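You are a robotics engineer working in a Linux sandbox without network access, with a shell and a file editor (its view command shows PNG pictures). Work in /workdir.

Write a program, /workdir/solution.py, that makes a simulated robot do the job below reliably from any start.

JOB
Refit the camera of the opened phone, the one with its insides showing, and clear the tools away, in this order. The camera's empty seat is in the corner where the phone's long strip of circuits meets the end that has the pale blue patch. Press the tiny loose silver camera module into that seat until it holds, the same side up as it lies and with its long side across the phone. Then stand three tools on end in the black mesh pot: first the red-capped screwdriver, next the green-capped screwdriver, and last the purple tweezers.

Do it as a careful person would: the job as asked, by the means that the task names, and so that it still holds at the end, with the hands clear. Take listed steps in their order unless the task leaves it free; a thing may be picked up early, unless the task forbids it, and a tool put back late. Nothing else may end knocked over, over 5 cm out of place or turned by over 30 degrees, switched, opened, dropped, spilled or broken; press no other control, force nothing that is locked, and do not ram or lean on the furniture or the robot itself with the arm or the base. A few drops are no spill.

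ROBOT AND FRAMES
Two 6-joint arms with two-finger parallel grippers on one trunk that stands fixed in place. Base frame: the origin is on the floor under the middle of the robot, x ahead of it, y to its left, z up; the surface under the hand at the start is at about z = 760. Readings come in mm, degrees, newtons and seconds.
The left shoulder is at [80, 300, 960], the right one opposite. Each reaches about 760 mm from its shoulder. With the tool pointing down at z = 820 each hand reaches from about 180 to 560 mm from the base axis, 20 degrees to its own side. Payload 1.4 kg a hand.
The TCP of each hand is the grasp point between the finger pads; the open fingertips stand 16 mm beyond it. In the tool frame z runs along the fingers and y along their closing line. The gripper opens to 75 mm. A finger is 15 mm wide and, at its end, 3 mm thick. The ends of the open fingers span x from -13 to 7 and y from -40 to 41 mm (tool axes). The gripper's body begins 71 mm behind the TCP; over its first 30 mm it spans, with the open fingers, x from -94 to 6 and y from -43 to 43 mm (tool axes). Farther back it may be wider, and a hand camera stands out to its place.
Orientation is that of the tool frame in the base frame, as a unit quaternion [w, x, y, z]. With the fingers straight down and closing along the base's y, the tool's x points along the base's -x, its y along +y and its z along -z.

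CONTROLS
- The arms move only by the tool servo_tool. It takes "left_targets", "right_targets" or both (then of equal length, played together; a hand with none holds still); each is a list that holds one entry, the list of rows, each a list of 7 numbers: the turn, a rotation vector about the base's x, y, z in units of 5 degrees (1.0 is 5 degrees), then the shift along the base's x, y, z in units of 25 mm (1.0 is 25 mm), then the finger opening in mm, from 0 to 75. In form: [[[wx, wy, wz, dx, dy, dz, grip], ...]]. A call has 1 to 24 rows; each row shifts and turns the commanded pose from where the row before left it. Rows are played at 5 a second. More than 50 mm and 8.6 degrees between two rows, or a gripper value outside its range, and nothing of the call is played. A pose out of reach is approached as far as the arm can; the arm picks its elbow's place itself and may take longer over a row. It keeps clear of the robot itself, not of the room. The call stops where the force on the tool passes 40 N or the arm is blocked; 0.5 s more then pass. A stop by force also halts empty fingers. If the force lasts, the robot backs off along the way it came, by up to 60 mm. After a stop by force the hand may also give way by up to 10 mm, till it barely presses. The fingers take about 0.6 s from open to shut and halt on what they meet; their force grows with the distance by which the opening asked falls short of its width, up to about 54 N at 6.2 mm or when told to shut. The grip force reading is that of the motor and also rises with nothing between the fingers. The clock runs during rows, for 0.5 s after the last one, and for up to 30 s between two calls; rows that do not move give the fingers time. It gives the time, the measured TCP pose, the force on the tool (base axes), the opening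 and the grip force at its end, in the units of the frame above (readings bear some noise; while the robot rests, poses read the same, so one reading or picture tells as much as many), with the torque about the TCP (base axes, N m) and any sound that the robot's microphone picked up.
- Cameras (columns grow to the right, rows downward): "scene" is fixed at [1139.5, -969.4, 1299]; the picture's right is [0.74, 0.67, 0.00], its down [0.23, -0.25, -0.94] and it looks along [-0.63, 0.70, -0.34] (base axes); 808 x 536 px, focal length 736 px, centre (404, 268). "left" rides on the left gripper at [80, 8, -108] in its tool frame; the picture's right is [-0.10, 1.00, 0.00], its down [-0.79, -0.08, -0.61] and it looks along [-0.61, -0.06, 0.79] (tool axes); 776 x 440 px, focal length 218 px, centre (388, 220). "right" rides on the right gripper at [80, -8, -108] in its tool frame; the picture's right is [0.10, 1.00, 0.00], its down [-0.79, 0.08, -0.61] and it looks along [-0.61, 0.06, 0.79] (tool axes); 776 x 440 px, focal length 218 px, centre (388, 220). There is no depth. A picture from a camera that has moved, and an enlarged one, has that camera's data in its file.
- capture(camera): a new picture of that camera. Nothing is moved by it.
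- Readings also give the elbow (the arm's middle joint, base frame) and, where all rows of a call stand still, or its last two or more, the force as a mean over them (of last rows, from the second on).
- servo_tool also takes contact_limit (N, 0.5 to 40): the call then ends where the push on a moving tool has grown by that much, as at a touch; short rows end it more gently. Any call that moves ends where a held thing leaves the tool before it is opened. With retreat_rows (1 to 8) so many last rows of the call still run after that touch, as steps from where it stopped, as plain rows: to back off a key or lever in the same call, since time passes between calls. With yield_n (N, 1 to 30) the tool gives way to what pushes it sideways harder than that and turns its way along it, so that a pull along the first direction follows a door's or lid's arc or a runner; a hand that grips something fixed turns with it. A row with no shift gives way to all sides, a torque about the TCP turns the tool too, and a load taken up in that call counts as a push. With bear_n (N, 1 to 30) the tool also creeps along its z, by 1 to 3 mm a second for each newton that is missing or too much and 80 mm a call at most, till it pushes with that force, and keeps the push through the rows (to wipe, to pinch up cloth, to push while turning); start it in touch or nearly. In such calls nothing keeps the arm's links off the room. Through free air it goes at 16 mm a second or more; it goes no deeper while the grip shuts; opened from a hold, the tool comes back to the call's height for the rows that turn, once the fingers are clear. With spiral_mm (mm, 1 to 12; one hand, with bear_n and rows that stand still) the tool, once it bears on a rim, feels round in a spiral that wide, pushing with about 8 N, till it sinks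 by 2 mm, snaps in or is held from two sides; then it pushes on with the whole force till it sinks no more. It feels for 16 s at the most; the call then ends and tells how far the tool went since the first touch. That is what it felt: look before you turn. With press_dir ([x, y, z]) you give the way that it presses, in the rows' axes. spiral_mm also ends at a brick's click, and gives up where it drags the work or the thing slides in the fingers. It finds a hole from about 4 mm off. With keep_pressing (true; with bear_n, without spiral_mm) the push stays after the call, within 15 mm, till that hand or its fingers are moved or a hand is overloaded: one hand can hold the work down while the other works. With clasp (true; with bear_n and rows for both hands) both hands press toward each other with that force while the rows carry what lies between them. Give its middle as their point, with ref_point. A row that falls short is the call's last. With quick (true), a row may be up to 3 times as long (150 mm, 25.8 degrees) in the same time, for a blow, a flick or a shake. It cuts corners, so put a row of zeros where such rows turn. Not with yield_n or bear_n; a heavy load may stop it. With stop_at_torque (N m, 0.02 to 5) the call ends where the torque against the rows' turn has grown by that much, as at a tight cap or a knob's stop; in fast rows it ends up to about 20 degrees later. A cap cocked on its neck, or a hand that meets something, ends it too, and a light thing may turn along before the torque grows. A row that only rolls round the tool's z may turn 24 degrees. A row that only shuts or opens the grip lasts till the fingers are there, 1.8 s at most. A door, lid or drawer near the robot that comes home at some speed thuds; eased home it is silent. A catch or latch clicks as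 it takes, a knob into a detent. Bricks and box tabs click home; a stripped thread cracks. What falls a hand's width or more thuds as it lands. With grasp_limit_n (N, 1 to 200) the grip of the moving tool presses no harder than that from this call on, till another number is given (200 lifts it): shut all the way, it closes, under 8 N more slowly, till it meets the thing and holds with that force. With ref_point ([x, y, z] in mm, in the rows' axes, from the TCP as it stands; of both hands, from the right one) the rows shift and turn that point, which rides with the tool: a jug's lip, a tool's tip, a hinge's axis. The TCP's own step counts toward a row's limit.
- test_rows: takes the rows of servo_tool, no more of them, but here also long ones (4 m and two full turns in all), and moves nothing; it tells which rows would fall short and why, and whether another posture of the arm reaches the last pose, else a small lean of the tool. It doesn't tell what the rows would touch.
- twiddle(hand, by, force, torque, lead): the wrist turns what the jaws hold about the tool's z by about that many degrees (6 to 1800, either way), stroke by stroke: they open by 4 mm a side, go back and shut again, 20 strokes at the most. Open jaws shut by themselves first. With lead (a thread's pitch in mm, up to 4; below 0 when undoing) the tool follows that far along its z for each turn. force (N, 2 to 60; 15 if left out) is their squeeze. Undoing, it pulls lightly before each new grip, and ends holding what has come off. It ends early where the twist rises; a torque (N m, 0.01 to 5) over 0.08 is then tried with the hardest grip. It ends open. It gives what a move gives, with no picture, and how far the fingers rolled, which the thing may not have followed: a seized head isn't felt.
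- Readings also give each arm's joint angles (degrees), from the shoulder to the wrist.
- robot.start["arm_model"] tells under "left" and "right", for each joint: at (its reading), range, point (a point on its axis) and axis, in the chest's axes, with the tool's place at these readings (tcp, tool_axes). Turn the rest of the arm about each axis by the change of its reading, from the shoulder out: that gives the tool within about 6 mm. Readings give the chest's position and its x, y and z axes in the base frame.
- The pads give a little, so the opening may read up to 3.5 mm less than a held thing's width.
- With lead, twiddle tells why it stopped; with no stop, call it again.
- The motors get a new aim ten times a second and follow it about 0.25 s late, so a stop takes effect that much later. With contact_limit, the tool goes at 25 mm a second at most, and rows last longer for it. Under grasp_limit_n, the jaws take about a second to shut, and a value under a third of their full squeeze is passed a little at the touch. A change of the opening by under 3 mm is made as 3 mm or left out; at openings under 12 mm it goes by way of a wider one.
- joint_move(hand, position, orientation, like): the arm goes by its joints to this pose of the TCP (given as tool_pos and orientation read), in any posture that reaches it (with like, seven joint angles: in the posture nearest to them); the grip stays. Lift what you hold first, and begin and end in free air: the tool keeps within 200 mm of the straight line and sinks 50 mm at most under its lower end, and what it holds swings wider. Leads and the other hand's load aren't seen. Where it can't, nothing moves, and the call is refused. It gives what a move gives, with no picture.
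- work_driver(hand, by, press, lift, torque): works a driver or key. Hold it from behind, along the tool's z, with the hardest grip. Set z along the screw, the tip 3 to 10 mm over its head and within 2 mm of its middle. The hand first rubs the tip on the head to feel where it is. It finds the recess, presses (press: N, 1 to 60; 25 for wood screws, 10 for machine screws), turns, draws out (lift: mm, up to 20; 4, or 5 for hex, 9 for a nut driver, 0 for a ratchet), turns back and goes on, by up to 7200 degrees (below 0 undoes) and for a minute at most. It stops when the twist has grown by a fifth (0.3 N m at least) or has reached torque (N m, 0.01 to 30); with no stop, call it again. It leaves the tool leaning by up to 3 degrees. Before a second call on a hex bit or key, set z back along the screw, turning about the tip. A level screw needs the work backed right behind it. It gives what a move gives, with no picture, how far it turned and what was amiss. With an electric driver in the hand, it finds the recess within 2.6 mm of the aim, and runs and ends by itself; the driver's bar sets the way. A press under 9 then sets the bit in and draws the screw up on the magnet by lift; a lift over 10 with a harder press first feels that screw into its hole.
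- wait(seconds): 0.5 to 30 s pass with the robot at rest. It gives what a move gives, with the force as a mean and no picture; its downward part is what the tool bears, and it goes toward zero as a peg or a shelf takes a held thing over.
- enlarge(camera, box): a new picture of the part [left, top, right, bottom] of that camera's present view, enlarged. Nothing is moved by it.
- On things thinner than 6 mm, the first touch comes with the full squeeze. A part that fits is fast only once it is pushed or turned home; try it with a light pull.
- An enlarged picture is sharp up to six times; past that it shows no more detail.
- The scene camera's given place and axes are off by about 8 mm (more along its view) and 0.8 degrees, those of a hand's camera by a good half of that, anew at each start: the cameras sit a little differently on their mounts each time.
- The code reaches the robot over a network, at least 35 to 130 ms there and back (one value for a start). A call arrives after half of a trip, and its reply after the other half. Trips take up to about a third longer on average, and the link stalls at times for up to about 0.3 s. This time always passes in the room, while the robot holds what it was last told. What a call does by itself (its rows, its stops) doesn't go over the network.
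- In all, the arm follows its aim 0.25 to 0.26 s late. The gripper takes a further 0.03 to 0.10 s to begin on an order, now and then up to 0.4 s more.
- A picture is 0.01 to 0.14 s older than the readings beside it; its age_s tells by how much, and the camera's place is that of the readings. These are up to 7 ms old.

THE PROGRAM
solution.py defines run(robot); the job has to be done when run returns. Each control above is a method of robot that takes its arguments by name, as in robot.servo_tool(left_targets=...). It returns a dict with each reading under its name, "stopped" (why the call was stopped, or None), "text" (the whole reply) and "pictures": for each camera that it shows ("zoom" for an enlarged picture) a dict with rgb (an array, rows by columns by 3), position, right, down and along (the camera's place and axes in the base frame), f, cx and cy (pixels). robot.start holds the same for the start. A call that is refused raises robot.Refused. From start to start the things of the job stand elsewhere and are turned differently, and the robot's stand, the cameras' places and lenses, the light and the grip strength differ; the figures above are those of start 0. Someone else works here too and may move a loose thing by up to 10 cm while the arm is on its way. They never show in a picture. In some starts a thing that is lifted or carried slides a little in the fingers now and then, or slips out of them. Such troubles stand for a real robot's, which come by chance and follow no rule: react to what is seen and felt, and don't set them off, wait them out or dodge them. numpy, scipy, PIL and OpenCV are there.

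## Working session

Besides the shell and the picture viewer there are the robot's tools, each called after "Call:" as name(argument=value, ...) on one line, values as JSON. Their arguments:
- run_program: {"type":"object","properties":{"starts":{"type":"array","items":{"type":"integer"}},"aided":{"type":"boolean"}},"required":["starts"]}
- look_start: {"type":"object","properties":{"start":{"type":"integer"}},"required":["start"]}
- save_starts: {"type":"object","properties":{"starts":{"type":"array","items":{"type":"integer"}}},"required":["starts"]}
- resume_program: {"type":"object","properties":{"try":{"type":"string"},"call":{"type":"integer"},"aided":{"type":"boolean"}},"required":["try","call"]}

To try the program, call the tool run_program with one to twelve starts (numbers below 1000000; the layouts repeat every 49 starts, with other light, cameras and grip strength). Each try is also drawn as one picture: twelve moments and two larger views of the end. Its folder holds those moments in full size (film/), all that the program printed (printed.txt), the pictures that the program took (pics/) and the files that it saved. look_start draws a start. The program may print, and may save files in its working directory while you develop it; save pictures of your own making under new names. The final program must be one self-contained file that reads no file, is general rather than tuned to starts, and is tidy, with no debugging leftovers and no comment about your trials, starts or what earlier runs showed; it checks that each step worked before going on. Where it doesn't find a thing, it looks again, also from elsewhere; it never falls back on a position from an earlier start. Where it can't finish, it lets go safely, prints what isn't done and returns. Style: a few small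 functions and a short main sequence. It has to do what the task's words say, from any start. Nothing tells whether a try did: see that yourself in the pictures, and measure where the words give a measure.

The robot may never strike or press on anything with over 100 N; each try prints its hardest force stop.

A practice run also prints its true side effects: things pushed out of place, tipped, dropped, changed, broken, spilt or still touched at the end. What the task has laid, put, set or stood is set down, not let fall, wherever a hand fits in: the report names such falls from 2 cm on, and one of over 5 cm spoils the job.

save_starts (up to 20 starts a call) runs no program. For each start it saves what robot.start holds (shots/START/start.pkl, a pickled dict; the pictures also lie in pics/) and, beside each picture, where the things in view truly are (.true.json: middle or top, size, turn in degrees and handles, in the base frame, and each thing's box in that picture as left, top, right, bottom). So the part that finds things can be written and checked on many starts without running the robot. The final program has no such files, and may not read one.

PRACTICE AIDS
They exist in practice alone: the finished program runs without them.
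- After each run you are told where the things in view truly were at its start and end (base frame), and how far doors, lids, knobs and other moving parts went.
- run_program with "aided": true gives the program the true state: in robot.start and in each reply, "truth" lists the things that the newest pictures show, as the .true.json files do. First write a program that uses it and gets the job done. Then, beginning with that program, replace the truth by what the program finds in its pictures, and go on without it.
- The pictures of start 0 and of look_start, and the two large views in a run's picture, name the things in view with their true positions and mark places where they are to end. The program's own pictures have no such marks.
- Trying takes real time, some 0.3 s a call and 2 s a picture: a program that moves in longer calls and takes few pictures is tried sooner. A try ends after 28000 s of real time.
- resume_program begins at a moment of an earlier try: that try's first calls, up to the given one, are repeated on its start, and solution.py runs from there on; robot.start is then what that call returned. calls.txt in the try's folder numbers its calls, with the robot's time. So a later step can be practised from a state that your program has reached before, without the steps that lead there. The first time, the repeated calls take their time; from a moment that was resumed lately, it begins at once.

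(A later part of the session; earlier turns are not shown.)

```bash
cd /workdir && cat src/a_geometry.py src/b_arm.py src/c_calibrate.py
```

```text
"""Refit the phone's camera module, then stand three tools in the mesh pot (right arm only).

Poses are 4 x 4 matrices in the base frame (mm); angles are in degrees.
"""
from collections import namedtuple
from contextlib import suppress
from functools import cache, lru_cache
from itertools import product

import cv2
import numpy as np
from scipy.optimize import least_squares, minimize
from scipy.spatial import ConvexHull
from scipy.spatial.transform import Rotation

TABLE = 760.0
MIDDLE = np.array([480.0, -250.0, TABLE])
UP = np.array([0.0, 0.0, 1.0])

# The arm: base of the first joint, link lengths, wrist centre to TCP, joint ranges.
ARM_BASE = np.array([60.0, -300.0, 960.0])
SHOULDER, UPPER_ARM, FOREARM, WRIST, ELBOW_ZERO = 20.0, 264.0, 252.3, 74.0, 13.75
WRIST_TO_TCP = np.array([44.0, 0.0, 166.4])
JOINT_RANGE = np.array([[-148, -88, 20, -88, 2, -118], [173, 118, 175, 88, 178, 118]])


class Failed(Exception):
    """A step did not work."""


class Unseen(Failed):
    """A picture does not show what it should."""


class Stopped(Failed):
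    """The robot ended a move early."""


# ---------------------------------------------------------------- geometry

def turn(axes, angles):
    return Rotation.from_euler(axes, angles, degrees=True).as_matrix()


def pose(position, rotation=np.eye(3)):
    matrix = np.eye(4)
    matrix[:3, :3], matrix[:3, 3] = rotation, position
    return matrix


def apply(matrix, points):
    return np.asarray(points, float) @ matrix[:3, :3].T + matrix[:3, 3]


def shifted(matrix, by):
    return pose(by) @ matrix


def pointing(yaw=0.0, pitch=0.0, lean=0.0):
    """Fingers down, then pitched forward (away from the camera), leant sideways and turned by yaw."""
    return turn("ZXY", [yaw, lean, 180 - pitch])


def yaw_of(matrix):
    return np.degrees(np.arctan2(matrix[1, 0], matrix[0, 0]))


def bearing_of(place):
    """The direction in which the arm reaches out to the place."""
    return np.degrees(np.arctan2(place[1, 3] - ARM_BASE[1], place[0, 3] - ARM_BASE[0]))


def joints_of(tool):
    """Joint angles for a pose of the TCP; where the arm is too short, the elbow's is out of range."""
    x, _, z = tool[:3, :3].T
    wrist = apply(tool, -WRIST_TO_TCP) - ARM_BASE
    swing = np.arctan2(wrist[1], wrist[0])
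    out, side = np.array([np.cos(swing), np.sin(swing), 0]), np.array([-np.sin(swing), np.cos(swing), 0])
    pitch = np.arctan2(z @ out, -z[2])
    reach = wrist @ out - SHOULDER - WRIST * np.sin(pitch)
    height = wrist[2] + WRIST * np.cos(pitch)
    cos_bend = (reach ** 2 + height ** 2 - UPPER_ARM ** 2 - FOREARM ** 2) / (2 * UPPER_ARM * FOREARM)
    bend = np.arccos(np.clip(cos_bend, -1, 1))
    lift = np.pi / 2 - np.arctan2(height, reach) - np.arctan2(FOREARM * np.sin(bend), UPPER_ARM + FOREARM * np.cos(bend))
    elbow = bend + np.radians(ELBOW_ZERO)
    back = -out * np.cos(pitch) - UP * np.sin(pitch)
    roll = np.arctan2(np.cross(back, x) @ z, back @ x)
    return np.degrees([swing, lift, elbow, np.pi - lift - elbow - pitch, np.arccos(np.clip(z @ side, -1, 1)), roll])


def pose_of(joints):
    swing, lift, elbow, flex, side, roll = joints
    pitch = 180 - lift - elbow - flex
    wrist = (turn("y", lift) @ UP * UPPER_ARM + turn("y", lift + elbow - ELBOW_ZERO) @ UP * FOREARM
             - turn("y", -pitch) @ UP * WRIST + [SHOULDER, 0, 0])
    rotation = turn("ZY", [swing, 180 - pitch]) @ turn("XZ", [side - 90, roll])
    return pose(ARM_BASE + turn("z", swing) @ wrist + rotation @ WRIST_TO_TCP, rotation)


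def reachable(tool, margin=2.0):
    joints = joints_of(tool)
    return bool(np.all(joints > JOINT_RANGE[0] + margin) and np.all(joints < JOINT_RANGE[1] - margin))


def way(start, goal, step=25.0):
    """Poses up to the goal: the TCP on a straight line, the wrist turning by the way its joints allow."""
    first, last, shift = joints_of(start), joints_of(goal), goal[:3, 3] - start[:3, 3]
    count = int(max(np.linalg.norm(shift) / step, np.abs(last - first).sum() / 7)) + 1
    shares = np.arange(1, count + 1) / count
    by_joints = [pose_of(first + share * (last - first)) for share in shares]
    straight = [pose(start[:3, 3] + share * shift, on_way[:3, :3]) for share, on_way in zip(shares, by_joints)]
    return straight if all(reachable(on_way, 0.5) for on_way in straight) else by_joints


# ---------------------------------------------------------------- the arm and its camera

CAMERA_MOUNT = pose([79.8, -7.7, -107.8], turn("ZYX", [84.4, 0.0, -37.7]))
JOINT_PLAY = np.array([0.16, 0.03, 0.01, 0.01, 0.05, 0.035])
# Spread of the errors that calibrate() finds: five joint zeros, camera shift, camera turn, wrist sag.
ERROR_SPREAD = np.array([1.0, 1.0, 2.0, 2.0, 2.5, 3.5, 3.5, 3.5, 0.4, 0.4, 0.4, 0.1])


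@cache
def hand_parts(opening):
    """Corners of the hand's convex parts in the tool frame: fingers, finger roots, body, motor, camera."""
    def prism(outline, side):
        return [(x, side * (opening / 2 + y), z) for x, z, thick in outline for y in (0, thick)]

    def box(xs, ys, zs):
        return [(x, y, z) for x in xs for y in ys for z in zs]

    blade = [(6, 16, 3), (-8, 16, 3), (-13, 4, 6), (-52, -40, 18), (-52, -66, 26), (8, -66, 26), (7, 0, 8)]
    root = [(-52, -40, 18), (-92, -52, 26), (-92, -66, 26), (-52, -66, 26)]
    camera = [turn("y", angle) @ [21, y, 0] + [80, -8, -112] for angle in range(0, 360, 45) for y in (-16, 16)]
    return [np.array(part, float) for part in (
        prism(blade, 1), prism(blade, -1), prism(root, 1), prism(root, -1), box((-94, 6), (-45, 45), (-90, -66)),
        box((-90, -12), (-32, 32), (-200, -90)), camera)]


class View:
    """A picture of the hand's camera, with the joint angles at which it was taken."""

    def __init__(self, arm, picture):
        self.arm, self.rgb, self.joints, self.opening = arm, picture["rgb"], arm.joints + arm.play, arm.opening
        self.lens = np.array([[picture["f"], 0, picture["cx"] - 0.5], [0, picture["f"], picture["cy"] - 0.5], [0, 0, 1]])

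    def camera(self):
        return self.arm.tool_at(self.joints) @ self.arm.mount()

    def pixels(self, points):
        seen = apply(np.linalg.inv(self.camera()), points) @ self.lens.T
        return seen[..., :2] / np.maximum(seen[..., 2:], 1e-3)

    def parts_in_view(self):
        return [apply(self.arm.tool_at(self.joints), np.maximum(part, -140)) for part in hand_parts(self.opening)[:-1]]

    @lru_cache(32)
    def clear_of_robot(self, margin):
        mask = np.full(self.rgb.shape[:2], 255, np.uint8)
        for part in self.parts_in_view():
            cv2.fillConvexPoly(mask, cv2.convexHull(self.pixels(part).clip(-1e4, 1e4).astype(np.int32)), 0)
        return cv2.erode(mask, np.ones((3, 3)), iterations=max(1, round(margin * self.lens[0, 0] / 130)))

    def sample(self, grid, margin=2.0):
        """The colours seen at a grid of points; nan where the robot hides them or they are out of view."""
        where = self.pixels(grid).astype(np.float32)
        colours = cv2.remap(self.rgb, where, None, cv2.INTER_LINEAR).astype(np.float32)
        colours[cv2.remap(self.clear_of_robot(margin), where, None, cv2.INTER_NEAREST) == 0] = np.nan
        return colours


class SceneView(View):
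    """A new picture of the fixed camera."""

    def __init__(self, arm):
        self.picture = arm.robot.capture(camera="scene")["pictures"]["scene"]
        super().__init__(arm, self.picture)

    def camera(self):
        return pose(self.picture["position"], np.transpose([self.picture[axis] for axis in ("right", "down", "along")]))

    def parts_in_view(self):
        tool, (swing, lift) = self.arm.tool_at(self.joints), self.joints[:2]
        elbow = ARM_BASE + turn("ZY", [swing, lift]) @ UP * UPPER_ARM
        wrist = apply(tool, -WRIST_TO_TCP - [[0, 0, WRIST], [0, 0, 0]])
        return [[ARM_BASE, elbow], [elbow, *wrist], *(apply(tool, part) for part in hand_parts(self.opening))]


class Arm:
    """The right arm, moved and read in true poses rather than in the motors' readings."""

    def __init__(self, robot):
        self.robot, self.errors, self.stand = robot, np.zeros(len(ERROR_SPREAD)), np.eye(4)
        self.joints, self.play, self.grip, self.heard, self.stopped_at = None, np.zeros(6), 75.0, "", None
        self.note(robot.start)

    def note(self, reply):
        w, x, y, z = reply["right_orientation"]
        self.reading = pose(reply["right_tool_pos"], Rotation.from_quat([x, y, z, w]).as_matrix())
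        joints = joints_of(self.reading)
        if self.joints is not None:
            self.play = np.clip(self.play - (joints - self.joints), -JOINT_PLAY, JOINT_PLAY)
        self.joints, self.opening = joints, reply["right_gripper_width"]
        self.clock, self.reply = reply["clock"], reply  #D
        self.heard += " ".join(line for line in reply["text"].splitlines() if line.startswith("heard"))

    def joint_errors(self, joints):
        """What the joints' zeros and the arm's weight add to the angles that the motors read."""
        _, lift, elbow, flex, side, _ = np.radians(joints)
        pitch = np.pi - lift - elbow - flex
        hand = np.sin(pitch) * (1.0 + 0.55 * np.sin(side))
        forearm = hand + 5.8 * np.sin(lift + elbow - np.radians(ELBOW_ZERO))
        sag = np.array([0, 0.04 * (forearm + 9.2 * np.sin(lift)), 0.02 * forearm,
                        0.33 * hand + 0.1 * np.tanh(30 * hand), 0.6 * np.cos(pitch) * np.cos(side), 0])
        return np.r_[0, self.errors[:5]] + sag * (1 + self.errors[11])

    def tool_at(self, joints):
        return self.stand @ pose_of(joints + self.joint_errors(joints))

    def tool(self):
        return self.tool_at(self.joints + self.play)

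    def mount(self):
        return CAMERA_MOUNT @ pose(self.errors[5:8], turn("xyz", self.errors[8:11]))

    def reading_for(self, tool):
        joints = joints_of(np.linalg.inv(self.stand) @ tool)
        return pose_of(joints - self.joint_errors(joints))

    def reaches(self, tool, margin=3.0):
        return reachable(np.linalg.inv(self.stand) @ tool, 0.0) and reachable(self.reading_for(tool), margin)

    def holding(self):
        return self.grip == 0 and self.opening > 1.5

    def play_rows(self, steps, **options):
        """Play steps of (turn in degrees, shift in mm)."""
        rows = [[*(step[:3] / 5), *(step[3:] / 25), self.grip] for step in np.array(steps, float)]
        for first in range(0, len(rows), 24):
            reply = self.robot.servo_tool(right_targets=[np.array(rows[first:first + 24]).tolist()], **options)
            self.note(reply)
            if reply["stopped"]:
                self.note(self.robot.wait(seconds=1.0))
                self.stopped_at = self.tool()
                raise Stopped(reply["stopped"])

    def follow(self, readings, **options):
        self.play_rows([np.r_[Rotation.from_matrix(b[:3, :3] @ a[:3, :3].T).as_rotvec(degrees=True), b[:3, 3] - a[:3, 3]]
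                        for a, b in zip([self.reading] + readings, readings)], **options)

    def move(self, *tools, step=25.0, **options):
        """Go through the poses without a stop."""
        if not all(self.reaches(tool, 0.5) for tool in tools):
            raise Failed("a pose is out of reach")
        stops = [self.reading, *map(self.reading_for, tools)]
        self.follow([on_way for start, goal in zip(stops, stops[1:]) for on_way in way(start, goal, step)], **options)

    def settle(self, tool, within, tries=12, **options):
        """Come to rest at a pose despite the joints' friction."""
        for attempt in range(tries):
            now = self.tool()
            miss = tool[:3, 3] - now[:3, 3]
            askew = Rotation.from_matrix(tool[:3, :3] @ now[:3, :3].T).magnitude() > np.radians(1.5 + within / 4)
            log("   settle", within, attempt, miss, askew) if within < 2 else 0  #D
            if not askew and np.linalg.norm(miss * [1, 1, 0.4]) < within * (1 + attempt / 12):
                return
            if askew or np.linalg.norm(miss) > 6:
                self.move(tool, step=25.0 if within > 5 else 12.0, **options)
            else:
                self.nudge(miss)

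    def nudge(self, by):
        """A small shift by the three big joints alone, since the wrist's joints move in jerks."""
        rates = [(pose_of(self.joints + 0.1 * unit) - self.reading)[:3, 3] / 0.1 for unit in np.eye(6)[:3]]
        self.follow([pose_of(self.joints + np.r_[np.linalg.solve(np.transpose(rates), by), 0, 0, 0])])

    def touch(self, tool):
        """Come down on a surface at about the height of the pose, in steps so as not to drift aside; returns the miss."""
        self.settle(shifted(tool, 9 * UP), 1.5, 5)
        for _ in range(5):
            miss = (tool - self.tool())[:3, 3]
            log("   step", -miss, self.reply["right_wrist_force"])  #D
            if miss[2] > -2.5:
                break
            self.nudge([*miss[:2], -2.5])
        self.bear(3)
        log("touch", (self.tool() - tool)[:3, 3])  #D
        return (self.tool() - tool)[:3, 3]

    def bear(self, force, rows=6):
        """Creep down until the fingertips push with this force."""
        self.play_rows(np.zeros((rows, 6)), bear_n=force, press_dir=[0, 0, -1])
        log("   bear", force, "tip", apply(self.tool(), [0, 0, 16]), "w", self.opening, self.reply["right_wrist_force"], odd(self.reply))  #D

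    def set_grip(self, opening, **options):
        if opening != self.grip:
            self.grip = float(opening)
            self.play_rows(np.zeros((3, 6)), **options)

    def look(self, at=None, zoom=1.0):
        """A picture from the hand's camera once the arm rests, enlarged about the point `at` if that is given."""
        for _ in range(6):
            before = self.joints
            self.note(self.robot.wait(seconds=0.5))
            log("   still moving", self.joints - before) if np.abs(self.joints - before).max() >= 0.2 else 0  #D
            if np.abs(self.joints - before).max() < 0.2:
                break
        if at is None:
            return View(self, self.robot.capture(camera="right")["pictures"]["right"])
        whole = View(self, self.robot.start["pictures"]["right"])
        size = np.array(whole.rgb.shape[1::-1])
        corner = np.clip(whole.pixels(at) - size / zoom / 2, 0, size - size / zoom - 0.01)
        reply = self.robot.enlarge(camera="right", box=[*corner.tolist(), *(corner + size / zoom).tolist()])
        return View(self, reply["pictures"]["zoom"])


def level_grid(centre, half, step, yaw=0.0):
    """Points of a level rectangle about centre; rows run along its x, columns along its y."""
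    xs, ys = (step * np.arange(-round(h / step), round(h / step) + 1) for h in np.broadcast_to(half, 2))
    return apply(pose(centre, turn("z", yaw)), np.stack(np.meshgrid(xs, ys, [0.0], indexing="ij"), -1)[:, :, 0])


@cache
def bench_grid(height, step=1.0):
    return level_grid(MIDDLE + height * UP, [280, 300], step)


# ---------------------------------------------------------------- calibration

# x, y, z, yaw, pitch, lean: views of the whole bench from well above the pot, with every joint turned both ways.
SURVEY = [(340, -330, 900, 0, -10, -15), (330, -170, 900, 0, 0, 15), (390, -120, 900, 80, 0, 0),
          (470, -150, 930, 20, 15, -20), (570, -150, 950, 15, 30, 0), (540, -230, 930, -60, 10, 20),
          (420, -230, 900, -80, 0, 0), (420, -260, 900, 0, 35, 0), (570, -330, 950, -10, 25, 15),
          (480, -390, 910, -60, 10, 0), (490, -300, 900, 70, 10, -10), (450, -250, 890, 0, 0, 0)]


def features(view):
    """SIFT features of the view seen from above: places on the bench, descriptors and rays in the camera."""
    grid = bench_grid(4.0)
    image = view.sample(grid, margin=12).mean(2)
    usable = cv2.erode(np.isfinite(image).astype(np.uint8), np.ones((9, 9)))
    sift = cv2.SIFT_create(1200, contrastThreshold=0.02, enable_precise_upscale=True)
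    keys, descriptors = sift.detectAndCompute(np.nan_to_num(image).astype(np.uint8), usable)
    places = grid[0, 0] + np.array([(key.pt[1], key.pt[0], 0) for key in keys]).reshape(-1, 3)
    return places[:, :2], descriptors, apply(np.linalg.inv(view.camera()), places)


def matched_rays(views):
    """Pairs of views that show the same spot, and the two rays to it."""
    found, pairs, rays = [features(view) for view in views], [], []
    for i, j in zip(*np.triu_indices(len(views), 1)):
        if min(len(found[i][0]), len(found[j][0])) < 15:
            continue
        nearest = cv2.BFMatcher().knnMatch(found[i][1], found[j][1], k=2)
        good = np.array([(a.queryIdx, a.trainIdx) for a, b in nearest if a.distance < 0.75 * b.distance])
        if len(good) < 12:
            continue
        good = good[cv2.findHomography(found[i][0][good[:, 0]], found[j][0][good[:, 1]], cv2.RANSAC, 2.5)[1][:, 0] > 0]
        if len(good) >= 12:
            pairs += [(i, j)] * len(good)
            rays += [(found[i][2][a], found[j][2][b]) for a, b in good]
    if len(pairs) < 200:
        raise Failed("the camera shows too little of the bench")
    return np.array(pairs), np.array(rays) / np.linalg.norm(rays, axis=2, keepdims=True)


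def cross_rays(views, pairs, rays):
    """Where the paired rays come closest, and by how many pixels they miss each other."""
    cameras = np.array([view.camera() for view in views])[pairs]
    a, b = np.einsum("nkij,nkj->kni", cameras[..., :3, :3], rays)
    base, normal = cameras[:, 1, :3, 3] - cameras[:, 0, :3, 3], np.cross(a, b)
    along = (np.cross(base, b) * normal).sum(1) / (normal ** 2).sum(1)
    miss = (normal * base).sum(1) / np.linalg.norm(np.c_[np.cross(a, base), np.cross(b, base)], axis=1)
    return cameras[:, 0, :3, 3] + a * along[:, None], miss * views[0].lens[0, 0]


def levelling(spots):
    """The small tilt and lift of the arm's stand that put the spots, mostly on flat things, onto the bench."""
    def stand(x):
        return pose(ARM_BASE + x[2] * UP, turn("xy", x[:2])) @ pose(-ARM_BASE)

    x = np.zeros(3)
    for loss in ("soft_l1", "cauchy"):
        x = least_squares(lambda x: apply(stand(x), spots)[:, 2] - TABLE - 2.7, x, loss=loss, f_scale=2.0).x
    return stand(x)


def calibrate(arm, views):
    """Find the errors of the joints and the camera's mount that make all views agree."""
    pairs, rays = matched_rays(views)

    def residuals(errors):
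        arm.errors = errors
        return np.r_[cross_rays(views, pairs, rays)[1], errors / ERROR_SPREAD]

    for tolerance in (4.0, 0.3):
        arm.errors = least_squares(residuals, arm.errors.copy(), loss="cauchy", f_scale=tolerance).x
    spots, miss = cross_rays(views, pairs, rays)
    arm.stand = levelling(spots[np.abs(miss) < 0.5]) @ arm.stand


def survey(arm):
    arm.set_grip(0)
    views = []
    for x, y, z, *angles in SURVEY:
        arm.move(pose([x, y, z], pointing(*angles)))
        views.append(arm.look())
    return views
```

```bash
cd /workdir && cat src/d_find.py
```

```text
# ---------------------------------------------------------------- finding things

MAT, STEEL, BOARD, FLOOR, PURPLE = (75, 85, 105), (185, 187, 190), (52, 52, 50), (140, 146, 152), (185, 110, 220)


def tint(*weights):
    """A cue that mixes red, green and blue on a scale where the light's strength and colour only add a constant."""
    return lambda image, step: cv2.GaussianBlur(np.float32(np.log(image + 12.0) @ weights), (3, 3), 0.7)


lightness, redness, greenness, warmth = tint(0.33, 0.33, 0.33), tint(1, -1, 0), tint(-0.5, 1, -0.5), tint(0.5, 0.5, -1)


def outlines(image, step):
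    """A cue for edges and thin lines, be they light or dark."""
    return cv2.GaussianBlur(np.sqrt(np.hypot(*np.gradient(lightness(image, step)))), None, 1.5 / step)


class Thing:
    """A thing as seen from above: the height of its face, the box that is compared, its cues and painted patches.

    A patch is (x from, x to, y from, y to, corner radius, colour); a tool's working end points along its +x.
    The relief tells by such rectangles how high the thing stands in the fingers' way.
    """

    def __init__(self, name, height, half, cues, patches, yaws=360, least=0.6):
        self.name, self.height, self.half, self.cues, self.patches = name, height, half, cues, patches
        self.step, self.least = min(2.7, np.sqrt(np.prod(half)) / 13), least
        self.yaws = np.arange(0, yaws, 100 * self.step / max(half))
        self.relief = [(-half[0] - 3, half[0] + 3, -half[1] - 2, half[1] + 2, 1)]

    def drawn(self, step):
        spots = level_grid([0, 0, 0], self.half, step)[..., :2]
        image = np.zeros(spots.shape[:2] + (3,)) + MAT
        for x0, x1, y0, y1, radius, colour in self.patches:
            beyond = np.abs(spots - [(x0 + x1) / 2, (y0 + y1) / 2]) - [(x1 - x0) / 2 - radius, (y1 - y0) / 2 - radius]
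            distance = np.linalg.norm(np.maximum(beyond, 0), axis=2) + np.minimum(beyond.max(2), 0) - radius
            image += np.clip(0.5 - distance / (1.5 * step), 0, 1)[..., None] * (colour - image)
        return image


def screwdriver(name, cap, cue):
    return Thing(name, 7, (68, 12), (lightness, cue), [
        (37, 63, -1.2, 1.2, 0, (110, 110, 110)), (10, 38, -3.8, 3.8, 0, STEEL), (-54, 22, -4.7, 4.7, 0, STEEL),
        (-63, -52, -9.7, 9.7, 4, cap)])


PHONE = Thing("phone", 3, (82, 42), (lightness, outlines), [
    (-77.5, 77.5, -37, 37, 9, STEEL), (-75.5, 75.5, -35, 35, 7, FLOOR), (-60.5, 48, 13.5, 34, 0, BOARD),
    (48.5, 74.5, -33, 34, 3, BOARD), (-75.5, -53.5, -32, 6, 1, BOARD), (-73.6, -61.3, 10.2, 27.8, 0, BOARD),
    (-25.5, -2, 15, 33, 0, STEEL), (2.5, 14.5, 26, 33, 0, FLOOR), (-38.5, -18.5, -14, 7, 4, (155, 170, 195)),
    (-71.5, -62.5, -13, -1, 0, STEEL), (-60.5, -57, -29, -10, 0, FLOOR), (53.5, 67.5, 13, 25, 0, (165, 140, 105)),
    (50.5, 58.5, -7, 4, 0, FLOOR), (67.5, 74.5, -4, 6, 0, FLOOR)], least=0.5)
PHONE.relief = [(-84, 84, -44, 44, 1), (-78, 78, -38, 38, 7), (-74, 74, -34, 34, 1.5), (-59, 74, 13, 34, 4.5),
                (48, 74, -34, 34, 4.5), (-74, -53, -34, 8, 4.5)]
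SEAT_IN_PHONE = pose([-67.5, 19, 0], turn("z", 90))
SEAT = Thing("seat", 1, (10.4, 7.2), (lightness,), [(-20, 20, -20, 20, 0, FLOOR), (-8.8, 8.8, -6.15, 6.15, 0, BOARD)], 180)
MODULE = Thing("camera module", 3, (12, 9), (lightness, warmth), [
    (-8, 8, -5, 5, 0.8, (140, 138, 135)), (-6.7, -1.3, -2.7, 2.7, 2.7, (30, 30, 32)), (1.3, 6.7, -2.7, 2.7, 2.7, (30, 30, 32))], 180, 0.56)
LENSES = Thing("camera module", 3, (7.6, 4.4), (lightness,), MODULE.patches, 180, 0.78)
POT = Thing("pot", 6, (50, 50), (warmth,), [(-40, 40, -40, 40, 40, (45, 44, 41)), (-36, 36, -36, 36, 36, (60, 59, 55))], 1, 0.72)
RED = screwdriver("red-capped screwdriver", (175, 45, 55), redness)
GREEN = screwdriver("green-capped screwdriver", (110, 165, 70), greenness)
TWEEZERS = Thing("purple tweezers", 5, (68, 12), (outlines, greenness), [
    (0, 42, -5.5, -3, 0, BOARD), (0, 42, 3, 5.5, 0, BOARD), (40, 60, -3, 3, 0, BOARD), (-64, -50, -3.3, 3.3, 3.3, PURPLE),
    (-57, -40, -5.3, 5.3, 5, PURPLE), (-47, 0, -7.3, 7.3, 7, PURPLE), (-10, 7, -6.2, 6.2, 2, PURPLE)])


def mosaic(views, grid):
    """The median of the colours that the views show at a grid of points."""
    samples = np.sort([view.sample(grid) for view in views], axis=0)
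    count = np.isfinite(samples).sum(0, keepdims=True)
    return (np.take_along_axis(samples, (count - 1) // 2, 0) + np.take_along_axis(samples, count // 2, 0))[0] / 2


def likeness(image, template):
    seen = np.isfinite(image)
    return max(0.0, np.corrcoef(image[seen], template[seen])[0, 1]) if seen.mean() > 0.3 else 0.0


def search(views, thing, centre, reach, yaws):
    """The pose within reach of centre, at one of the yaws, at which the views look most like the thing."""
    step = thing.step
    grid = level_grid(centre, reach + max(thing.half), step)
    seen, drawn = mosaic(views, grid), thing.drawn(step)
    seen = np.where(np.isfinite(seen), seen, np.nanmedian(seen, axis=(0, 1)))
    pairs = [(cue(seen, step), cue(drawn, step)) for cue in thing.cues]
    middle, best = (len(seen) - 1) / 2, (-1.0, pose(centre))
    for yaw in yaws:
        spin = cv2.getRotationMatrix2D((middle, middle), -yaw, 1)
        scores = [cv2.matchTemplate(cv2.warpAffine(image, spin, image.shape, borderMode=cv2.BORDER_REPLICATE), template,
                                    cv2.TM_CCOEFF_NORMED).clip(0) for image, template in pairs]
        _, score, _, corner = cv2.minMaxLoc(np.prod(scores, axis=0))
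        if score > best[0]:
            offset = step * (np.array(corner[::-1]) + (np.array(drawn.shape[:2]) - 1) / 2 - middle)
            best = score, pose(grid.mean((0, 1)), turn("z", yaw)) @ pose([*offset, 0])
    return best[1]


def refine(views, thing, guess):
    """The pose near guess that fits the views best, and how well it does (1 at most)."""
    step = max(thing.half) / 80
    templates, flat = [cue(thing.drawn(step), step) for cue in thing.cues], level_grid([0, 0, 0], thing.half, step)

    def moved(x):
        return guess @ pose([x[0], x[1], 0], turn("z", np.degrees(x[2] / max(thing.half))))

    def misfit(x):
        seen = mosaic(views, apply(moved(x), flat))
        return -np.prod([likeness(cue(seen, step), template) for cue, template in zip(thing.cues, templates)]) ** (1 / len(templates))

    best = minimize(misfit, np.zeros(3), method="Nelder-Mead",
                    options=dict(initial_simplex=2 * step * np.r_[np.zeros((1, 3)), np.eye(3)], xatol=step / 10, fatol=1e-3))
    return moved(best.x), -best.fun


def locate(views, thing, centre=None, reach=250.0):
    """The thing's pose and its score, at any yaw and anywhere on the bench unless a centre is given."""
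    centre = MIDDLE + thing.height * UP if centre is None else centre
    return refine(views, thing, search(views, thing, centre, reach, thing.yaws))


def confirm(view, thing, expected, least, reach=9.0):
    """The exact pose of a thing that has to be seen about where it is expected."""
    place, score = refine([view], thing, search([view], thing, expected[:3, 3], reach, [yaw_of(expected)]))
    log("confirm", thing.name, fmt(np.linalg.inv(expected) @ place), score)  #D
    dump([view], "confirm")  #D
    if score < least or np.linalg.norm((place - expected)[:3, 3]) > 1.5 * reach:
        raise Unseen(f"the {thing.name} is not where it should be")
    return place
```

```bash
cd /workdir && cat src/e_bench.py
```

```text
# ---------------------------------------------------------------- the bench and the room on it

POT_FLOOR, POT_RIM, WALL, CLUTTER = 767.0, 858.0, 35.0, 22.0
POT_WALL = np.array([[*turn("z", angle)[:2, 0] * 39, z]
                     for angle in range(0, 360, 8) for z in np.linspace(POT_FLOOR, POT_RIM, 12)])
OVERVIEW = [(350, -370, 935, -10, 0), (350, -160, 935, 20, 0), (430, -260, 935, 0, 10),
            (530, -370, 945, -10, 25), (530, -170, 945, 15, 25)]
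# What the log of red, green and blue must exceed the mat's by, in each of two mixes, to count as a tool's colour.
COLOURS = {RED: [(1.7, -1.7, 0), (1.4, 0, -1.4)], GREEN: [(-9, 9, 0), (0, 2.5, -2.5)], TWEEZERS: [(3.5, -3.5, 0), (0, -4.5, 4.5)]}


@cache
def hand_faces(opening):
    return [ConvexHull(part).equations for part in hand_parts(opening)]


def gap(tool, opening, points):
    """The least distance between the hand and the points."""
    near = apply(np.linalg.inv(tool), points)
    return min((near @ faces[:, :3].T + faces[:, 3]).max(1).min() for faces in hand_faces(opening))


def clutter_in(views):
    """A map of the bench in 2 mm cells: 0 where the mat is bare, else 1."""
    seen = mosaic(views, bench_grid(2.0, 2.0))
    light, red, warm = (cue - np.nanmedian(cue[40:-40, 50:-50]) for cue in (lightness(seen, 2), redness(seen, 2), warmth(seen, 2)))
    edges = cv2.morphologyEx(np.nan_to_num(light), cv2.MORPH_GRADIENT, np.ones((3, 3))) > 0.25
    return cv2.medianBlur(np.uint8(~((np.hypot(red, warm) < 0.11) & (light < 0.55)) | edges), 5)


def tools_in(views, pot):
    """The tools whose colour all views show at one spot about the pot's rim, each with that spot."""
    spots = np.vstack([level_grid([*pot[:2, 3], z], 54, 2.0) for z in range(848, 892, 4)])
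    seen = np.log(np.array([view.sample(spots) for view in views]) + 12.0)
    seen -= np.nanmedian(np.log(mosaic(views, bench_grid(2.0, 8.0)) + 12.0), axis=(0, 1))
    shown, found = np.isfinite(seen[..., 0]).sum(0), {}
    for thing, mixes in COLOURS.items():
        coloured = ((seen @ np.transpose(mixes)).min(-1) > 1).sum(0)
        there = spots[(coloured >= 2) & (coloured > 0.7 * shown)]
        log("   in pot", thing.name, len(there), there.mean(0) if len(there) else "")  #D
        if len(there) > 6:
            found[thing] = np.median(there, axis=0)
    return found


class Bench:
    """What the latest pictures tell of the bench, and ways of the hand over it."""

    def __init__(self, arm):
        self.arm, self.views, self.heights, self.pot, self.standing = arm, [], None, None, {}
        self.pot_foot, self.level, self.hold, self.taken_at = None, POT_RIM + 15, None, None
        self.chance = np.random.default_rng(0)

    def look_over(self):
        """Take new pictures of the whole bench, each time from slightly different places."""
        self.views, scene = [], None
        for x, y, z, yaw, pitch in OVERVIEW[::self.chance.choice([1, -1])]:
            dx, dy, spin = self.chance.uniform(-20, 20, 3)
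            self.travel(self.raised(pose([x + dx, y + dy, z], pointing(yaw + spin, pitch))))
            self.views.append(self.arm.look())
            scene = scene or SceneView(self.arm)
        dump(self.views, "over")  #D
        self.heights, self.pot = np.float32(CLUTTER * clutter_in(self.views)), self.find(POT)
        self.standing, self.pot_foot = tools_in(self.views, self.pot), self.foot_of_pot(scene, 8.0)
        log("foot seen", np.isfinite(self.pot_foot).mean())  #D

    def find(self, thing):
        place, score = locate(self.views, thing)
        log("find", thing.name, fmt(place), score)  #D
        if score < thing.least:
            raise Failed(f"the {thing.name} is not to be seen")
        return place

    def foot_of_pot(self, scene, margin):
        """The warmth of colour that the fixed camera shows where the pot was found."""
        dump([scene], "scene")  #D
        return cv2.GaussianBlur(warmth(scene.sample(level_grid(self.pot[:3, 3], 66, 2.0), margin), 2), (9, 9), 2)

    def pot_moved(self):
        """Whether the blue mat now shows where the pot stood."""
        bared = (self.pot_foot - self.foot_of_pot(SceneView(self.arm), 0.0) > 0.1).sum()
        log("pot bared", bared)  #D
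        return bared > 350

    def check_pot(self):
        if self.pot_moved():
            raise Failed("the pot has been moved")

    def mark(self, thing, place):
        """Put the relief of a thing that was found on the map of heights."""
        x, y, _ = np.moveaxis(apply(np.linalg.inv(place), bench_grid(2.0, 2.0)), -1, 0)
        unmarked = self.heights % CLUTTER == 0
        for x0, x1, y0, y1, height in thing.relief:
            self.heights[unmarked & (x0 < x) & (x < x1) & (y0 < y) & (y < y1)] = height

    def height_at(self, points, within=0):
        """How high things may stand over the mat at these points, or within that distance of them."""
        heights = cv2.dilate(self.heights, cv2.getStructuringElement(cv2.MORPH_ELLIPSE, (within + 1, within + 1)))
        cells = np.round((points[..., :2] - bench_grid(2.0, 2.0)[0, 0, :2]) / 2).astype(int).clip(0, np.array(heights.shape) - 1)
        return heights[cells[..., 0], cells[..., 1]]

    def room(self, tool, opening):
        """How far the hand stays from the pot, the wall and the low things on the bench; negative out of reach."""
        if not self.arm.reaches(tool, 8.0):
            return -99.0
        bulk = apply(tool, np.vstack(hand_parts(opening)[2:]))
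        return min(gap(tool, opening, POT_WALL + [*self.pot[:2, 3], 0]), bulk[:, 2].min() - TABLE - 16, WALL - bulk[:, 1].max())

    def load(self):
        """Points of the held thing's underside, in the tool frame."""
        thing = self.hold.thing
        return apply(np.linalg.inv(self.hold.tool), level_grid(-thing.height * UP, np.subtract(thing.half, 4), 8.0)).reshape(-1, 3)

    def raised(self, tool, level=None):
        """The pose lifted until the hand and its load are over that level, and drawn in as far as the arm needs."""
        points = np.vstack(hand_parts(0) + ([self.load()] if self.arm.holding() else []))
        tool = shifted(tool, UP * max(0.0, (level or self.level) - apply(tool, points)[:, 2].min()))
        drawn_in = (shifted(tool, turn("z", bearing_of(tool))[:, 0] * by) for by in sorted(range(-120, 120, 5), key=abs))
        return next((drawn for drawn in drawn_in if self.arm.reaches(drawn)), tool)

    def travel(self, goal):
        """Up, across and down, high over all things."""
        for stop in (self.raised(self.arm.tool()), self.raised(goal), goal):
            self.arm.settle(stop, 7.0, 3)

    def routes(self, start, goal):
        """Curved ways between two poses; first those that are short and lead most over bare mat."""
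        share = np.linspace(0, 1, 25)[:, None]
        bends = self.chance.normal(0, 1, (2, 1500, 1, 3)) * np.linspace(0, 110, 1500)[:, None, None] * [1, 1, 0]
        curves = (1 - share) * (start[:3, 3] + 3 * share * (1 - share) * bends[0]) + share * (goal[:3, 3] + 3 * share * (1 - share) * bends[1])
        costs = (np.linalg.norm(np.diff(curves, axis=1), axis=2) * (1 + 3 * np.sqrt(self.height_at(curves[:, 1:], 10)))).sum(1)
        spin, by_joints = yaw_of(goal @ np.linalg.inv(start)), (joints_of(goal) - joints_of(start)) @ [1, 0, 0, 0, 0, -1]
        spin += 360 * round((by_joints - spin) / 360)
        for curve in curves[np.argsort(costs)[np.unique(np.geomspace(1, 700, 30).astype(int)) - 1]]:
            for turned in np.clip([1.3 * share, 3 * share, 3 * share - 2], 0, 1)[..., 0]:
                yield [pose(spot, turn("z", (part - 1) * spin) @ goal[:3, :3]) for spot, part in zip(curve, turned)]

    def is_free(self, route):
        """Whether the hand and its load clear the pot and all else along the route."""
        load = self.load()
        swept = np.array([apply(tool, load) for tool in route])
        return ((swept[..., 2] > TABLE + self.height_at(swept, 10) + 3).all()
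                and np.linalg.norm(swept[..., :2] - self.pot[:2, 3], axis=-1).min() > 44
                and all(self.room(tool, round(self.arm.opening)) > 5 for tool in route[::2] + route[1::2]))

    def carry(self, goal):
        """Bring the load over the goal as close to the bench as the things on it allow, so that it can't fall far."""
        for level in TABLE + np.array([15, 28, 45, 70]):
            up, over = self.raised(self.arm.tool(), level), self.raised(goal, level)
            route = self.is_free([up, over]) and next(filter(self.is_free, self.routes(up, over)), None)
            if route:
                log("carry", level, fmt(goal), "via", route[8][:2, 3], route[16][:2, 3])  #D
                self.arm.settle(up, 1.5, 4)
                return self.arm.move(*route[2::2])
        log("carry high")  #D
        self.travel(self.raised(goal))


# ---------------------------------------------------------------- planning

# A way to take a thing from above: the pose of the tool in the thing's frame, with the fingertips on the bench.
Grip = namedtuple("Grip", "thing tool along pitch width opening cost")
# From a grip to where the camera sees that spot in front of the fingertips: from above, and from close beside it.
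STAND_OFF, BESIDE = pose([-4, 0, -30]), pose([-12, 0, -4])


def grips_of(thing, flat=True):
    """All ways to take the thing; a module that doesn't lie flat on the mat is also taken off its middle."""
    if thing is MODULE:
        holds = [(along, spin, 16 if spin % 180 else 10) for along in ((0,) if flat else (0, -6, 6)) for spin in (0, 90, 180, 270)]
    else:
        holds = [(along, spin, 15 if thing is TWEEZERS else 9.5) for along in (-30, -5, 22) for spin in (0, 180)]
    pitches = (-20, -10) * (thing is MODULE) + (0, 10, 20, 30, 36, 42)
    grips = []
    for (along, spin, width), pitch in product(holds, pitches):
        low_corner, lift = min(6, pitch / 5), 1.0 if pitch else 0.0
        tool = pose(turn("z", spin % 180) @ [along, 0, lift - thing.height], pointing(spin, pitch)) @ pose([-low_corner, 0, -16])
        cost = abs(pitch) / 4 + (0 if flat else abs(along) / 2 + (16 - width))
        grips.append(Grip(thing, tool, along, pitch, width, round(width + (12 if flat else 8)), cost))
    return grips


def hand_cost(bench, place, grip, way_in=STAND_OFF):
    """How awkward it is to hold the thing at that place; infinite where the hand can't be."""
    tool = place @ grip.tool
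    room = bench.room(tool, grip.opening)
    if room < 6 or bench.room(tool @ way_in, grip.opening) < 7:
        return np.inf
    to_tools = min([gap(tool, grip.opening, [top]) for top in bench.standing.values()], default=99.0)
    return max(0.0, 20 - room) + max(0.0, 20 - to_tools) + max(0.0, tool[1, 3] - 100 * tool[1, 0] + 20) / 10


def grip_cost(bench, place, grip):
    """The cost of taking the thing there, which grows where the fingers may land on something higher than it lies on."""
    fingers = [(x, side * (grip.opening / 2 + y), 16) for x in range(-12, 8, 3) for y in (0, 3, 6) for side in (-1, 1)]
    ledges = bench.height_at(apply(place @ grip.tool, fingers)) - (place[2, 3] - TABLE - grip.thing.height)
    return hand_cost(bench, place, grip) + grip.cost + 40 * np.clip(ledges / 2 - 0.5, 0, 1).mean()


def cheapest(bench, choices):
    """The choice of (cost, ...) that costs least, with a little chance in it so that a second try differs."""
    possible = [choice for choice in choices if np.isfinite(choice[0])]
    return min(possible, key=lambda choice: choice[0] + bench.chance.uniform(0, 2), default=None)


def bare_spots(bench, thing, place):
    """(cost, pose) in which the thing could lie clear of all else: first those near it and far from the mat's edge."""
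    around = level_grid([0, 0, 0], (thing.half[0] + 25, 45), 5.0).reshape(-1, 3)
    under = (np.abs(around[:, :2]) < (thing.half[0] + 8, 18)).all(1)
    edge = bench_grid(2.0, 2.0)[np.argmax((bench.heights[:, 70:-70] > 0).mean(1) < 0.6), 0, 0]
    spots = [pose([x, y, TABLE + thing.height], turn("z", yaw) @ place[:3, :3])
             for x, y, yaw in product(range(280, 621, 15), range(-420, -79, 15), range(0, 360, 20))]
    costs = [np.linalg.norm(spot[:3] - place[:3], axis=0) @ [1, 0, 0, 0.05] + max(0.0, edge + 110 - spot[0, 3]) / 5 for spot in spots]
    for index in np.argsort(costs):
        heights = bench.height_at(apply(spots[index], around))
        if heights[under].max() <= 1:
            yield costs[index] + 40 * heights.clip(0, 1).mean(), spots[index]


def plan_laying(bench, place, first, onward):
    """One of the first (cost, grip), and a bare spot near the place from which an onward grip can take the thing."""
    thing, choices = onward[0].thing, []
    for far, spot in bare_spots(bench, thing, place):
        later = far + min(hand_cost(bench, spot, grip) + grip.cost for grip in onward)
        if np.isfinite(later):
            choice = cheapest(bench, [(cost + hand_cost(bench, spot, grip) + later, grip, spot) for cost, grip in first])
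            choices += [choice] if choice else []
        if len(choices) == 60:
            break
    if not choices:
        raise Failed(f"the hand has no room to move the {thing.name}")
    return cheapest(bench, choices)[1:]


def plan(bench, thing, place, goals, flat):
    """A grip and one of the goals (cost, pose), and True; or, where the hand has to change its grip on the way,
    a grip and a spot to lay the thing on, and False."""
    way_in, most_pitch = (BESIDE, 10) if thing is MODULE else (STAND_OFF, 20)
    ends = [cheapest(bench, [(cost + hand_cost(bench, goal, grip, way_in), grip, goal) for cost, goal in goals])
            for grip in grips_of(thing) if grip.pitch <= most_pitch]
    ends = sorted((end for end in ends if end), key=lambda end: end[0] + end[1].cost)
    if not ends:
        raise Failed(f"the hand can't bring the {thing.name} to its place")
    direct = cheapest(bench, [(cost + grip_cost(bench, place, grip), grip, goal) for cost, grip, goal in ends])
    if direct and flat:
        return *direct[1:], True
    first = [(cost + bench.chance.uniform(0, 2 if flat else 8), grip) for grip in grips_of(thing, flat)
             if np.isfinite(cost := grip_cost(bench, place, grip))]
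    first.sort(key=lambda choice: choice[0])
    log("plan", thing.name, "first", [(round(c), g.along, g.width) for c, g in first[:8]])  #D
    return *plan_laying(bench, place, first[:30], [grip for _, grip, _ in ends[:4]]), False
```

```bash
cd /workdir && cat src/f_job.py src/dev.py
```

```text
# ---------------------------------------------------------------- taking and laying

def sight(arm, thing, place, hand):
    """The thing's exact pose, seen from just above `hand`, a pose in its frame."""
    arm.settle(place @ hand @ STAND_OFF, 3.0, 4)
    if thing is MODULE:
        return confirm(arm.look(place[:3, 3], 5), LENSES, place, 0.6)
    return confirm(arm.look(place[:3, 3], 1.4), thing, place, 0.45)


def pick(bench, place, grip):
    """Shut the fingers on the thing with their tips on the bench."""
    arm, thing, small = bench.arm, grip.thing, grip.thing is MODULE
    arm.set_grip(grip.opening)
    bench.travel(bench.raised(place @ grip.tool @ STAND_OFF))
    bench.check_pot()
    with suppress(Unseen if small else ()):
        place = sight(arm, thing, place, grip.tool)
    higher = arm.touch(place @ grip.tool)[2]
    if higher > 10:
        raise Failed(f"a finger landed on something beside the {thing.name}")
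    bench.hold, bench.taken_at = grip._replace(tool=shifted(grip.tool, higher * UP)), place
    t0 = arm.tool()  #D
    arm.nudge(5 * UP)
    arm.set_grip(0, grasp_limit_n=5 if small else 40)
    log("shut", arm.tool()[:3, 3] - t0[:3, 3], arm.opening)  #D
    if not arm.holding() or arm.opening > grip.width + 3:
        dump([arm.look(place[:3, 3], 6 if small else 2)], "missed")  #D
        let_go(arm, 12, 25)
        raise Failed(f"the fingers missed the {thing.name}")
    bench.check_pot()


def let_go(arm, by, back):
    """Open the fingers a little and draw them back along their length."""
    arm.set_grip(arm.opening + by)
    arm.settle(arm.tool() @ pose([0, 0, -back]), 4.0, 4)


def lay(bench, spot):
    """Set what the hand holds down on the bench."""
    tool = spot @ bench.hold.tool
    bench.carry(tool)
    bench.arm.touch(tool)
    let_go(bench.arm, 10, 25)


def put_down(bench):
    """Lay what the hand still holds on a bare spot near where it was taken."""
    if bench.pot_moved():
        bench.look_over()
    lay(bench, plan_laying(bench, bench.taken_at, [(0, bench.hold)], grips_of(bench.hold.thing))[1])


def take(bench, thing, place, goals, flat=True):
    """Take the thing for one of the goals and return that goal; None if it was only laid ready for a better grip."""
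    bench.mark(thing, place)
    grip, goal, direct = plan(bench, thing, place, goals, flat)
    log("grip", fmt(grip.tool), grip[2:-1], "goal", fmt(goal), direct)  #D
    pick(bench, place, grip)
    return goal if direct else lay(bench, goal)


# ---------------------------------------------------------------- the camera module

def find_module(bench, phone):
    """The module, and whether it lies flat on the bare mat; elsewhere it is sought by closer looks."""
    module, score = locate(bench.views, MODULE)
    log("find module", fmt(module), score)  #D
    if score > MODULE.least and bench.height_at(module[:3, 3], 8) % CLUTTER == 0:
        return module, True
    for spot in (phone @ SEAT_IN_PHONE, bench.arm.stopped_at, module, phone, bench.taken_at):
        if spot is not None:
            centre = np.r_[spot[:2, 3], TABLE + 5]
            bench.travel(bench.raised(pose(centre, pointing(bearing_of(spot) + bench.chance.uniform(-60, 60)))))
            view = bench.arm.look(centre, 3)
            dump([view], "seek")  #D
            found, score = locate([view], LENSES, centre, 70)
            log("seek module", fmt(found), score)  #D
            if score > LENSES.least:
                ground = (bench.height_at(level_grid(found[:3, 3], (7, 4), 1.0, yaw_of(found))) % CLUTTER).mean()
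                return locate([view], LENSES, np.r_[found[:2, 3], TABLE + ground + MODULE.height], 6)[0], False
    raise Failed("the camera module is not to be seen")


def lies_in(module, seat):
    off = np.linalg.inv(seat) @ module
    log("module in seat", fmt(off))  #D
    return np.linalg.norm(off[:2, 3]) < 3.5 and abs(off[1, 0]) < 0.3


def module_in(arm, seat):
    """Where the module lies; it has to be in the seat."""
    module = confirm(arm.look(seat[:3, 3], 5), LENSES, shifted(seat, MODULE.height * UP), 0.6)
    if not lies_in(module, seat):
        raise Failed("the camera module has missed its seat")
    return module


def drop_in_seat(bench, goal):
    """Line the module up with the seat, both seen in one picture, let it go just over the phone's rim and return the seat."""
    arm, over_seat = bench.arm, UP * (goal[2, 3] - TABLE - SEAT.height)
    beside = bench.raised(goal @ bench.hold.tool @ BESIDE, TABLE + 15)
    bench.carry(beside)
    arm.settle(beside, 2.5, 4)
    view = arm.look(goal[:3, 3], 4)
    seat = confirm(view, SEAT, shifted(goal, -over_seat), 0.6, 6.0)
    module = confirm(view, LENSES, arm.tool() @ np.linalg.inv(bench.hold.tool), 0.6)
    tool = shifted(seat, over_seat) @ np.linalg.inv(module) @ arm.tool()
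    arm.settle(shifted(tool, 6 * UP), 1.5, 4)
    arm.settle(tool, 0.5, 20)
    log("drop miss", (arm.tool() - tool)[:3, 3], "dir", tool[:2, 0])  #D
    let_go(arm, 6, 36)
    return seat


def press(bench, module):
    """Press the module home with the shut fingertips, whose narrow side must face the phone's end wall."""
    arm = bench.arm
    choice = cheapest(bench, [(hand_cost(bench, module, grip._replace(opening=0)) + abs(grip.pitch), grip)
                              for grip in grips_of(MODULE) if grip.width == 10])
    if not choice:
        raise Failed("the hand has no room to press the module")
    hand = shifted(choice[1].tool, MODULE.height * UP)
    log("press", fmt(module @ hand), choice[1].pitch)  #D
    arm.set_grip(0)
    bench.travel(module @ hand @ STAND_OFF)
    if np.linalg.norm(arm.touch(sight(arm, MODULE, module, hand) @ hand)[:2]) > 3.5:
        raise Failed("the fingertips came down beside the camera module")
    for force in (10, 18, 30):
        arm.bear(force, 10)
        if "snap" in arm.heard and force > 10:
            break
    arm.bear(1, 12)
    arm.settle(module @ hand @ STAND_OFF, 4.0, 5)
    if "snap" not in arm.heard:
        raise Failed("the camera module has not snapped in")
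    confirm(arm.look(module[:3, 3], 5), LENSES, module, 0.6)


def refit_camera(bench):
    bench.look_over()
    phone = bench.find(PHONE)
    bench.mark(PHONE, phone)
    (module, flat), seat = find_module(bench, phone), phone @ SEAT_IN_PHONE
    if not lies_in(module, seat):
        goal = take(bench, MODULE, module, [(0, seat @ pose(9 * UP, turn("z", spin))) for spin in (0, 180)], flat)
        if goal is None:
            return False
        module = module_in(bench.arm, drop_in_seat(bench, goal))
    press(bench, module)
    return True


# ---------------------------------------------------------------- the tools

def places_in_pot(bench, lean):
    """Poses of a tool that stands just over the pot's floor, tip down, leaning away from the hand."""
    return [(abs(side - lean) / 5 + (height + inward) / 3,
             pose([*bench.pot[:2, 3], POT_FLOOR + height], turn("z", bearing_of(bench.pot) + side + 180))
             @ pose([inward, 0, 0], turn("y", 90 - tilt)) @ pose([-63, 0, 0]))
            for side, tilt, height, inward in product(range(-40, 41, 20), (16, 20, 26), (8, 14), (8, 15))]


def lower_into_pot(bench, goal):
    arm, tool = bench.arm, goal @ bench.hold.tool
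    above = bench.raised(tool)
    bench.travel(above)
    arm.settle(above, 3.0, 3)
    log("above", above[:3, 3] - tool[:3, 3])  #D
    dump([arm.look()], "above")  #D
    bench.check_pot()
    bench.level = POT_FLOOR + 145
    for height in (25, 25, 0, 0):
        with suppress(Stopped):
            arm.settle(shifted(tool, height * UP), 2.5, 3, contact_limit=10)
        log("lowered", height, arm.tool()[:3, 3] - tool[:3, 3], arm.opening, odd(arm.reply))  #D
        if not arm.holding():
            raise Failed("the tool has slipped from the fingers")
    dump([arm.look()], "inserted")  #D
    bench.check_pot()
    if arm.tool()[2, 3] > tool[2, 3] + 10:
        raise Failed("the tool does not go into the pot")
    let_go(arm, 14, 35)


def stand_in_pot(bench, thing, lean):
    bench.look_over()
    if thing in bench.standing:
        return True
    goal = take(bench, thing, bench.find(thing), places_in_pot(bench, lean))
    if goal is not None:
        lower_into_pot(bench, goal)
    return False


# ---------------------------------------------------------------- the job

def learn_arm(bench):
    views = survey(bench.arm)
    calibrate(bench.arm, views)
    dump(views, "survey")  #D
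    return True


def withdraw(bench):
    bench.travel(bench.raised(pose([380, -300, 950], pointing())))
    return True


def keep_trying(bench, step, *details):
    """Repeat the step, each time with an empty hand, until it reports that it is done."""
    for _ in range(14):
        try:
            if bench.arm.holding():
                put_down(bench)
            if step(bench, *details):
                return True
        except (Failed, bench.arm.robot.Refused) as trouble:
            print(f"{str(trouble).split(';')[0][-70:]}")
            log("TROUBLE", trouble, odd(bench.arm.reply), fmt(bench.arm.tool()), bench.arm.opening)  #D
    return False


def run(robot):
    bench = Bench(Arm(robot))
    start_log(bench.arm)  #D
    todo = [("calibrate the arm", learn_arm), ("refit the camera", refit_camera)]
    todo += [(f"stand the {tool.name} in the pot", stand_in_pot, tool, lean) for tool, lean in ((RED, 40), (GREEN, -40), (TWEEZERS, 0))]
    while todo and keep_trying(bench, *todo[0][1:]):
        todo.pop(0)
    keep_trying(bench, withdraw)
    print("Not done: " + "; ".join(step[0] for step in todo) if todo else "The job is done.")
# ---- dev helpers
import pickle,sys,time
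np.set_printoptions(precision=2,suppress=True,linewidth=200)
def dump_views(name,views,**k):
    pickle.dump(dict(views=[dict(rgb=v.rgb,joints=v.joints,opening=v.opening,lens=v.lens) for v in views],errors=views[0].arm.errors,stand=views[0].arm.stand,**k),open(name,'wb'))
def load_views(name):
    D=pickle.load(open(name,'rb')); arm=Arm.__new__(Arm); arm.errors=D['errors']; arm.stand=D.get('stand',np.eye(4)); V=[]
    for d in D['views']:
        v=View.__new__(View); v.__dict__.update(d); v.arm=arm; V.append(v)
    return arm,V,D
def resumed(robot,name):
    a0,V,D=load_views(name); arm=Arm(robot); arm.errors,arm.stand=a0.errors,a0.stand; arm.grip=0.; arm.look()
    for v in V: v.arm=arm
    return arm,V
def fmt(T): 
    R=T[:3,:3]; return '%s yaw %.1f'%(T[:3,3],yaw_of(T))
KNOWN=('clock','left_','right_tool_pos','right_orientation','right_wrist_force','right_mean force','right_torque','right_gripper','right_joint angles','right_elbow','right joints allow','chest ','truth')
def odd(reply): return [l[:200] for l in reply['text'].split('\n') if not l.startswith(KNOWN)]
LOG=[None,0,None]
def log(*a):
    if LOG[0]:
        print('%.0f'%LOG[2].clock,*[round(x,2) if isinstance(x,float) else x for x in a],file=LOG[0],flush=True)
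def dump(views,tag):
    if LOG[0]: LOG[1]+=1; dump_views('v%03d_%s.pkl'%(LOG[1],tag),views); log('dump',LOG[1],tag)
def start_log(arm): LOG[0]=open('log.txt','w'); LOG[2]=arm
```

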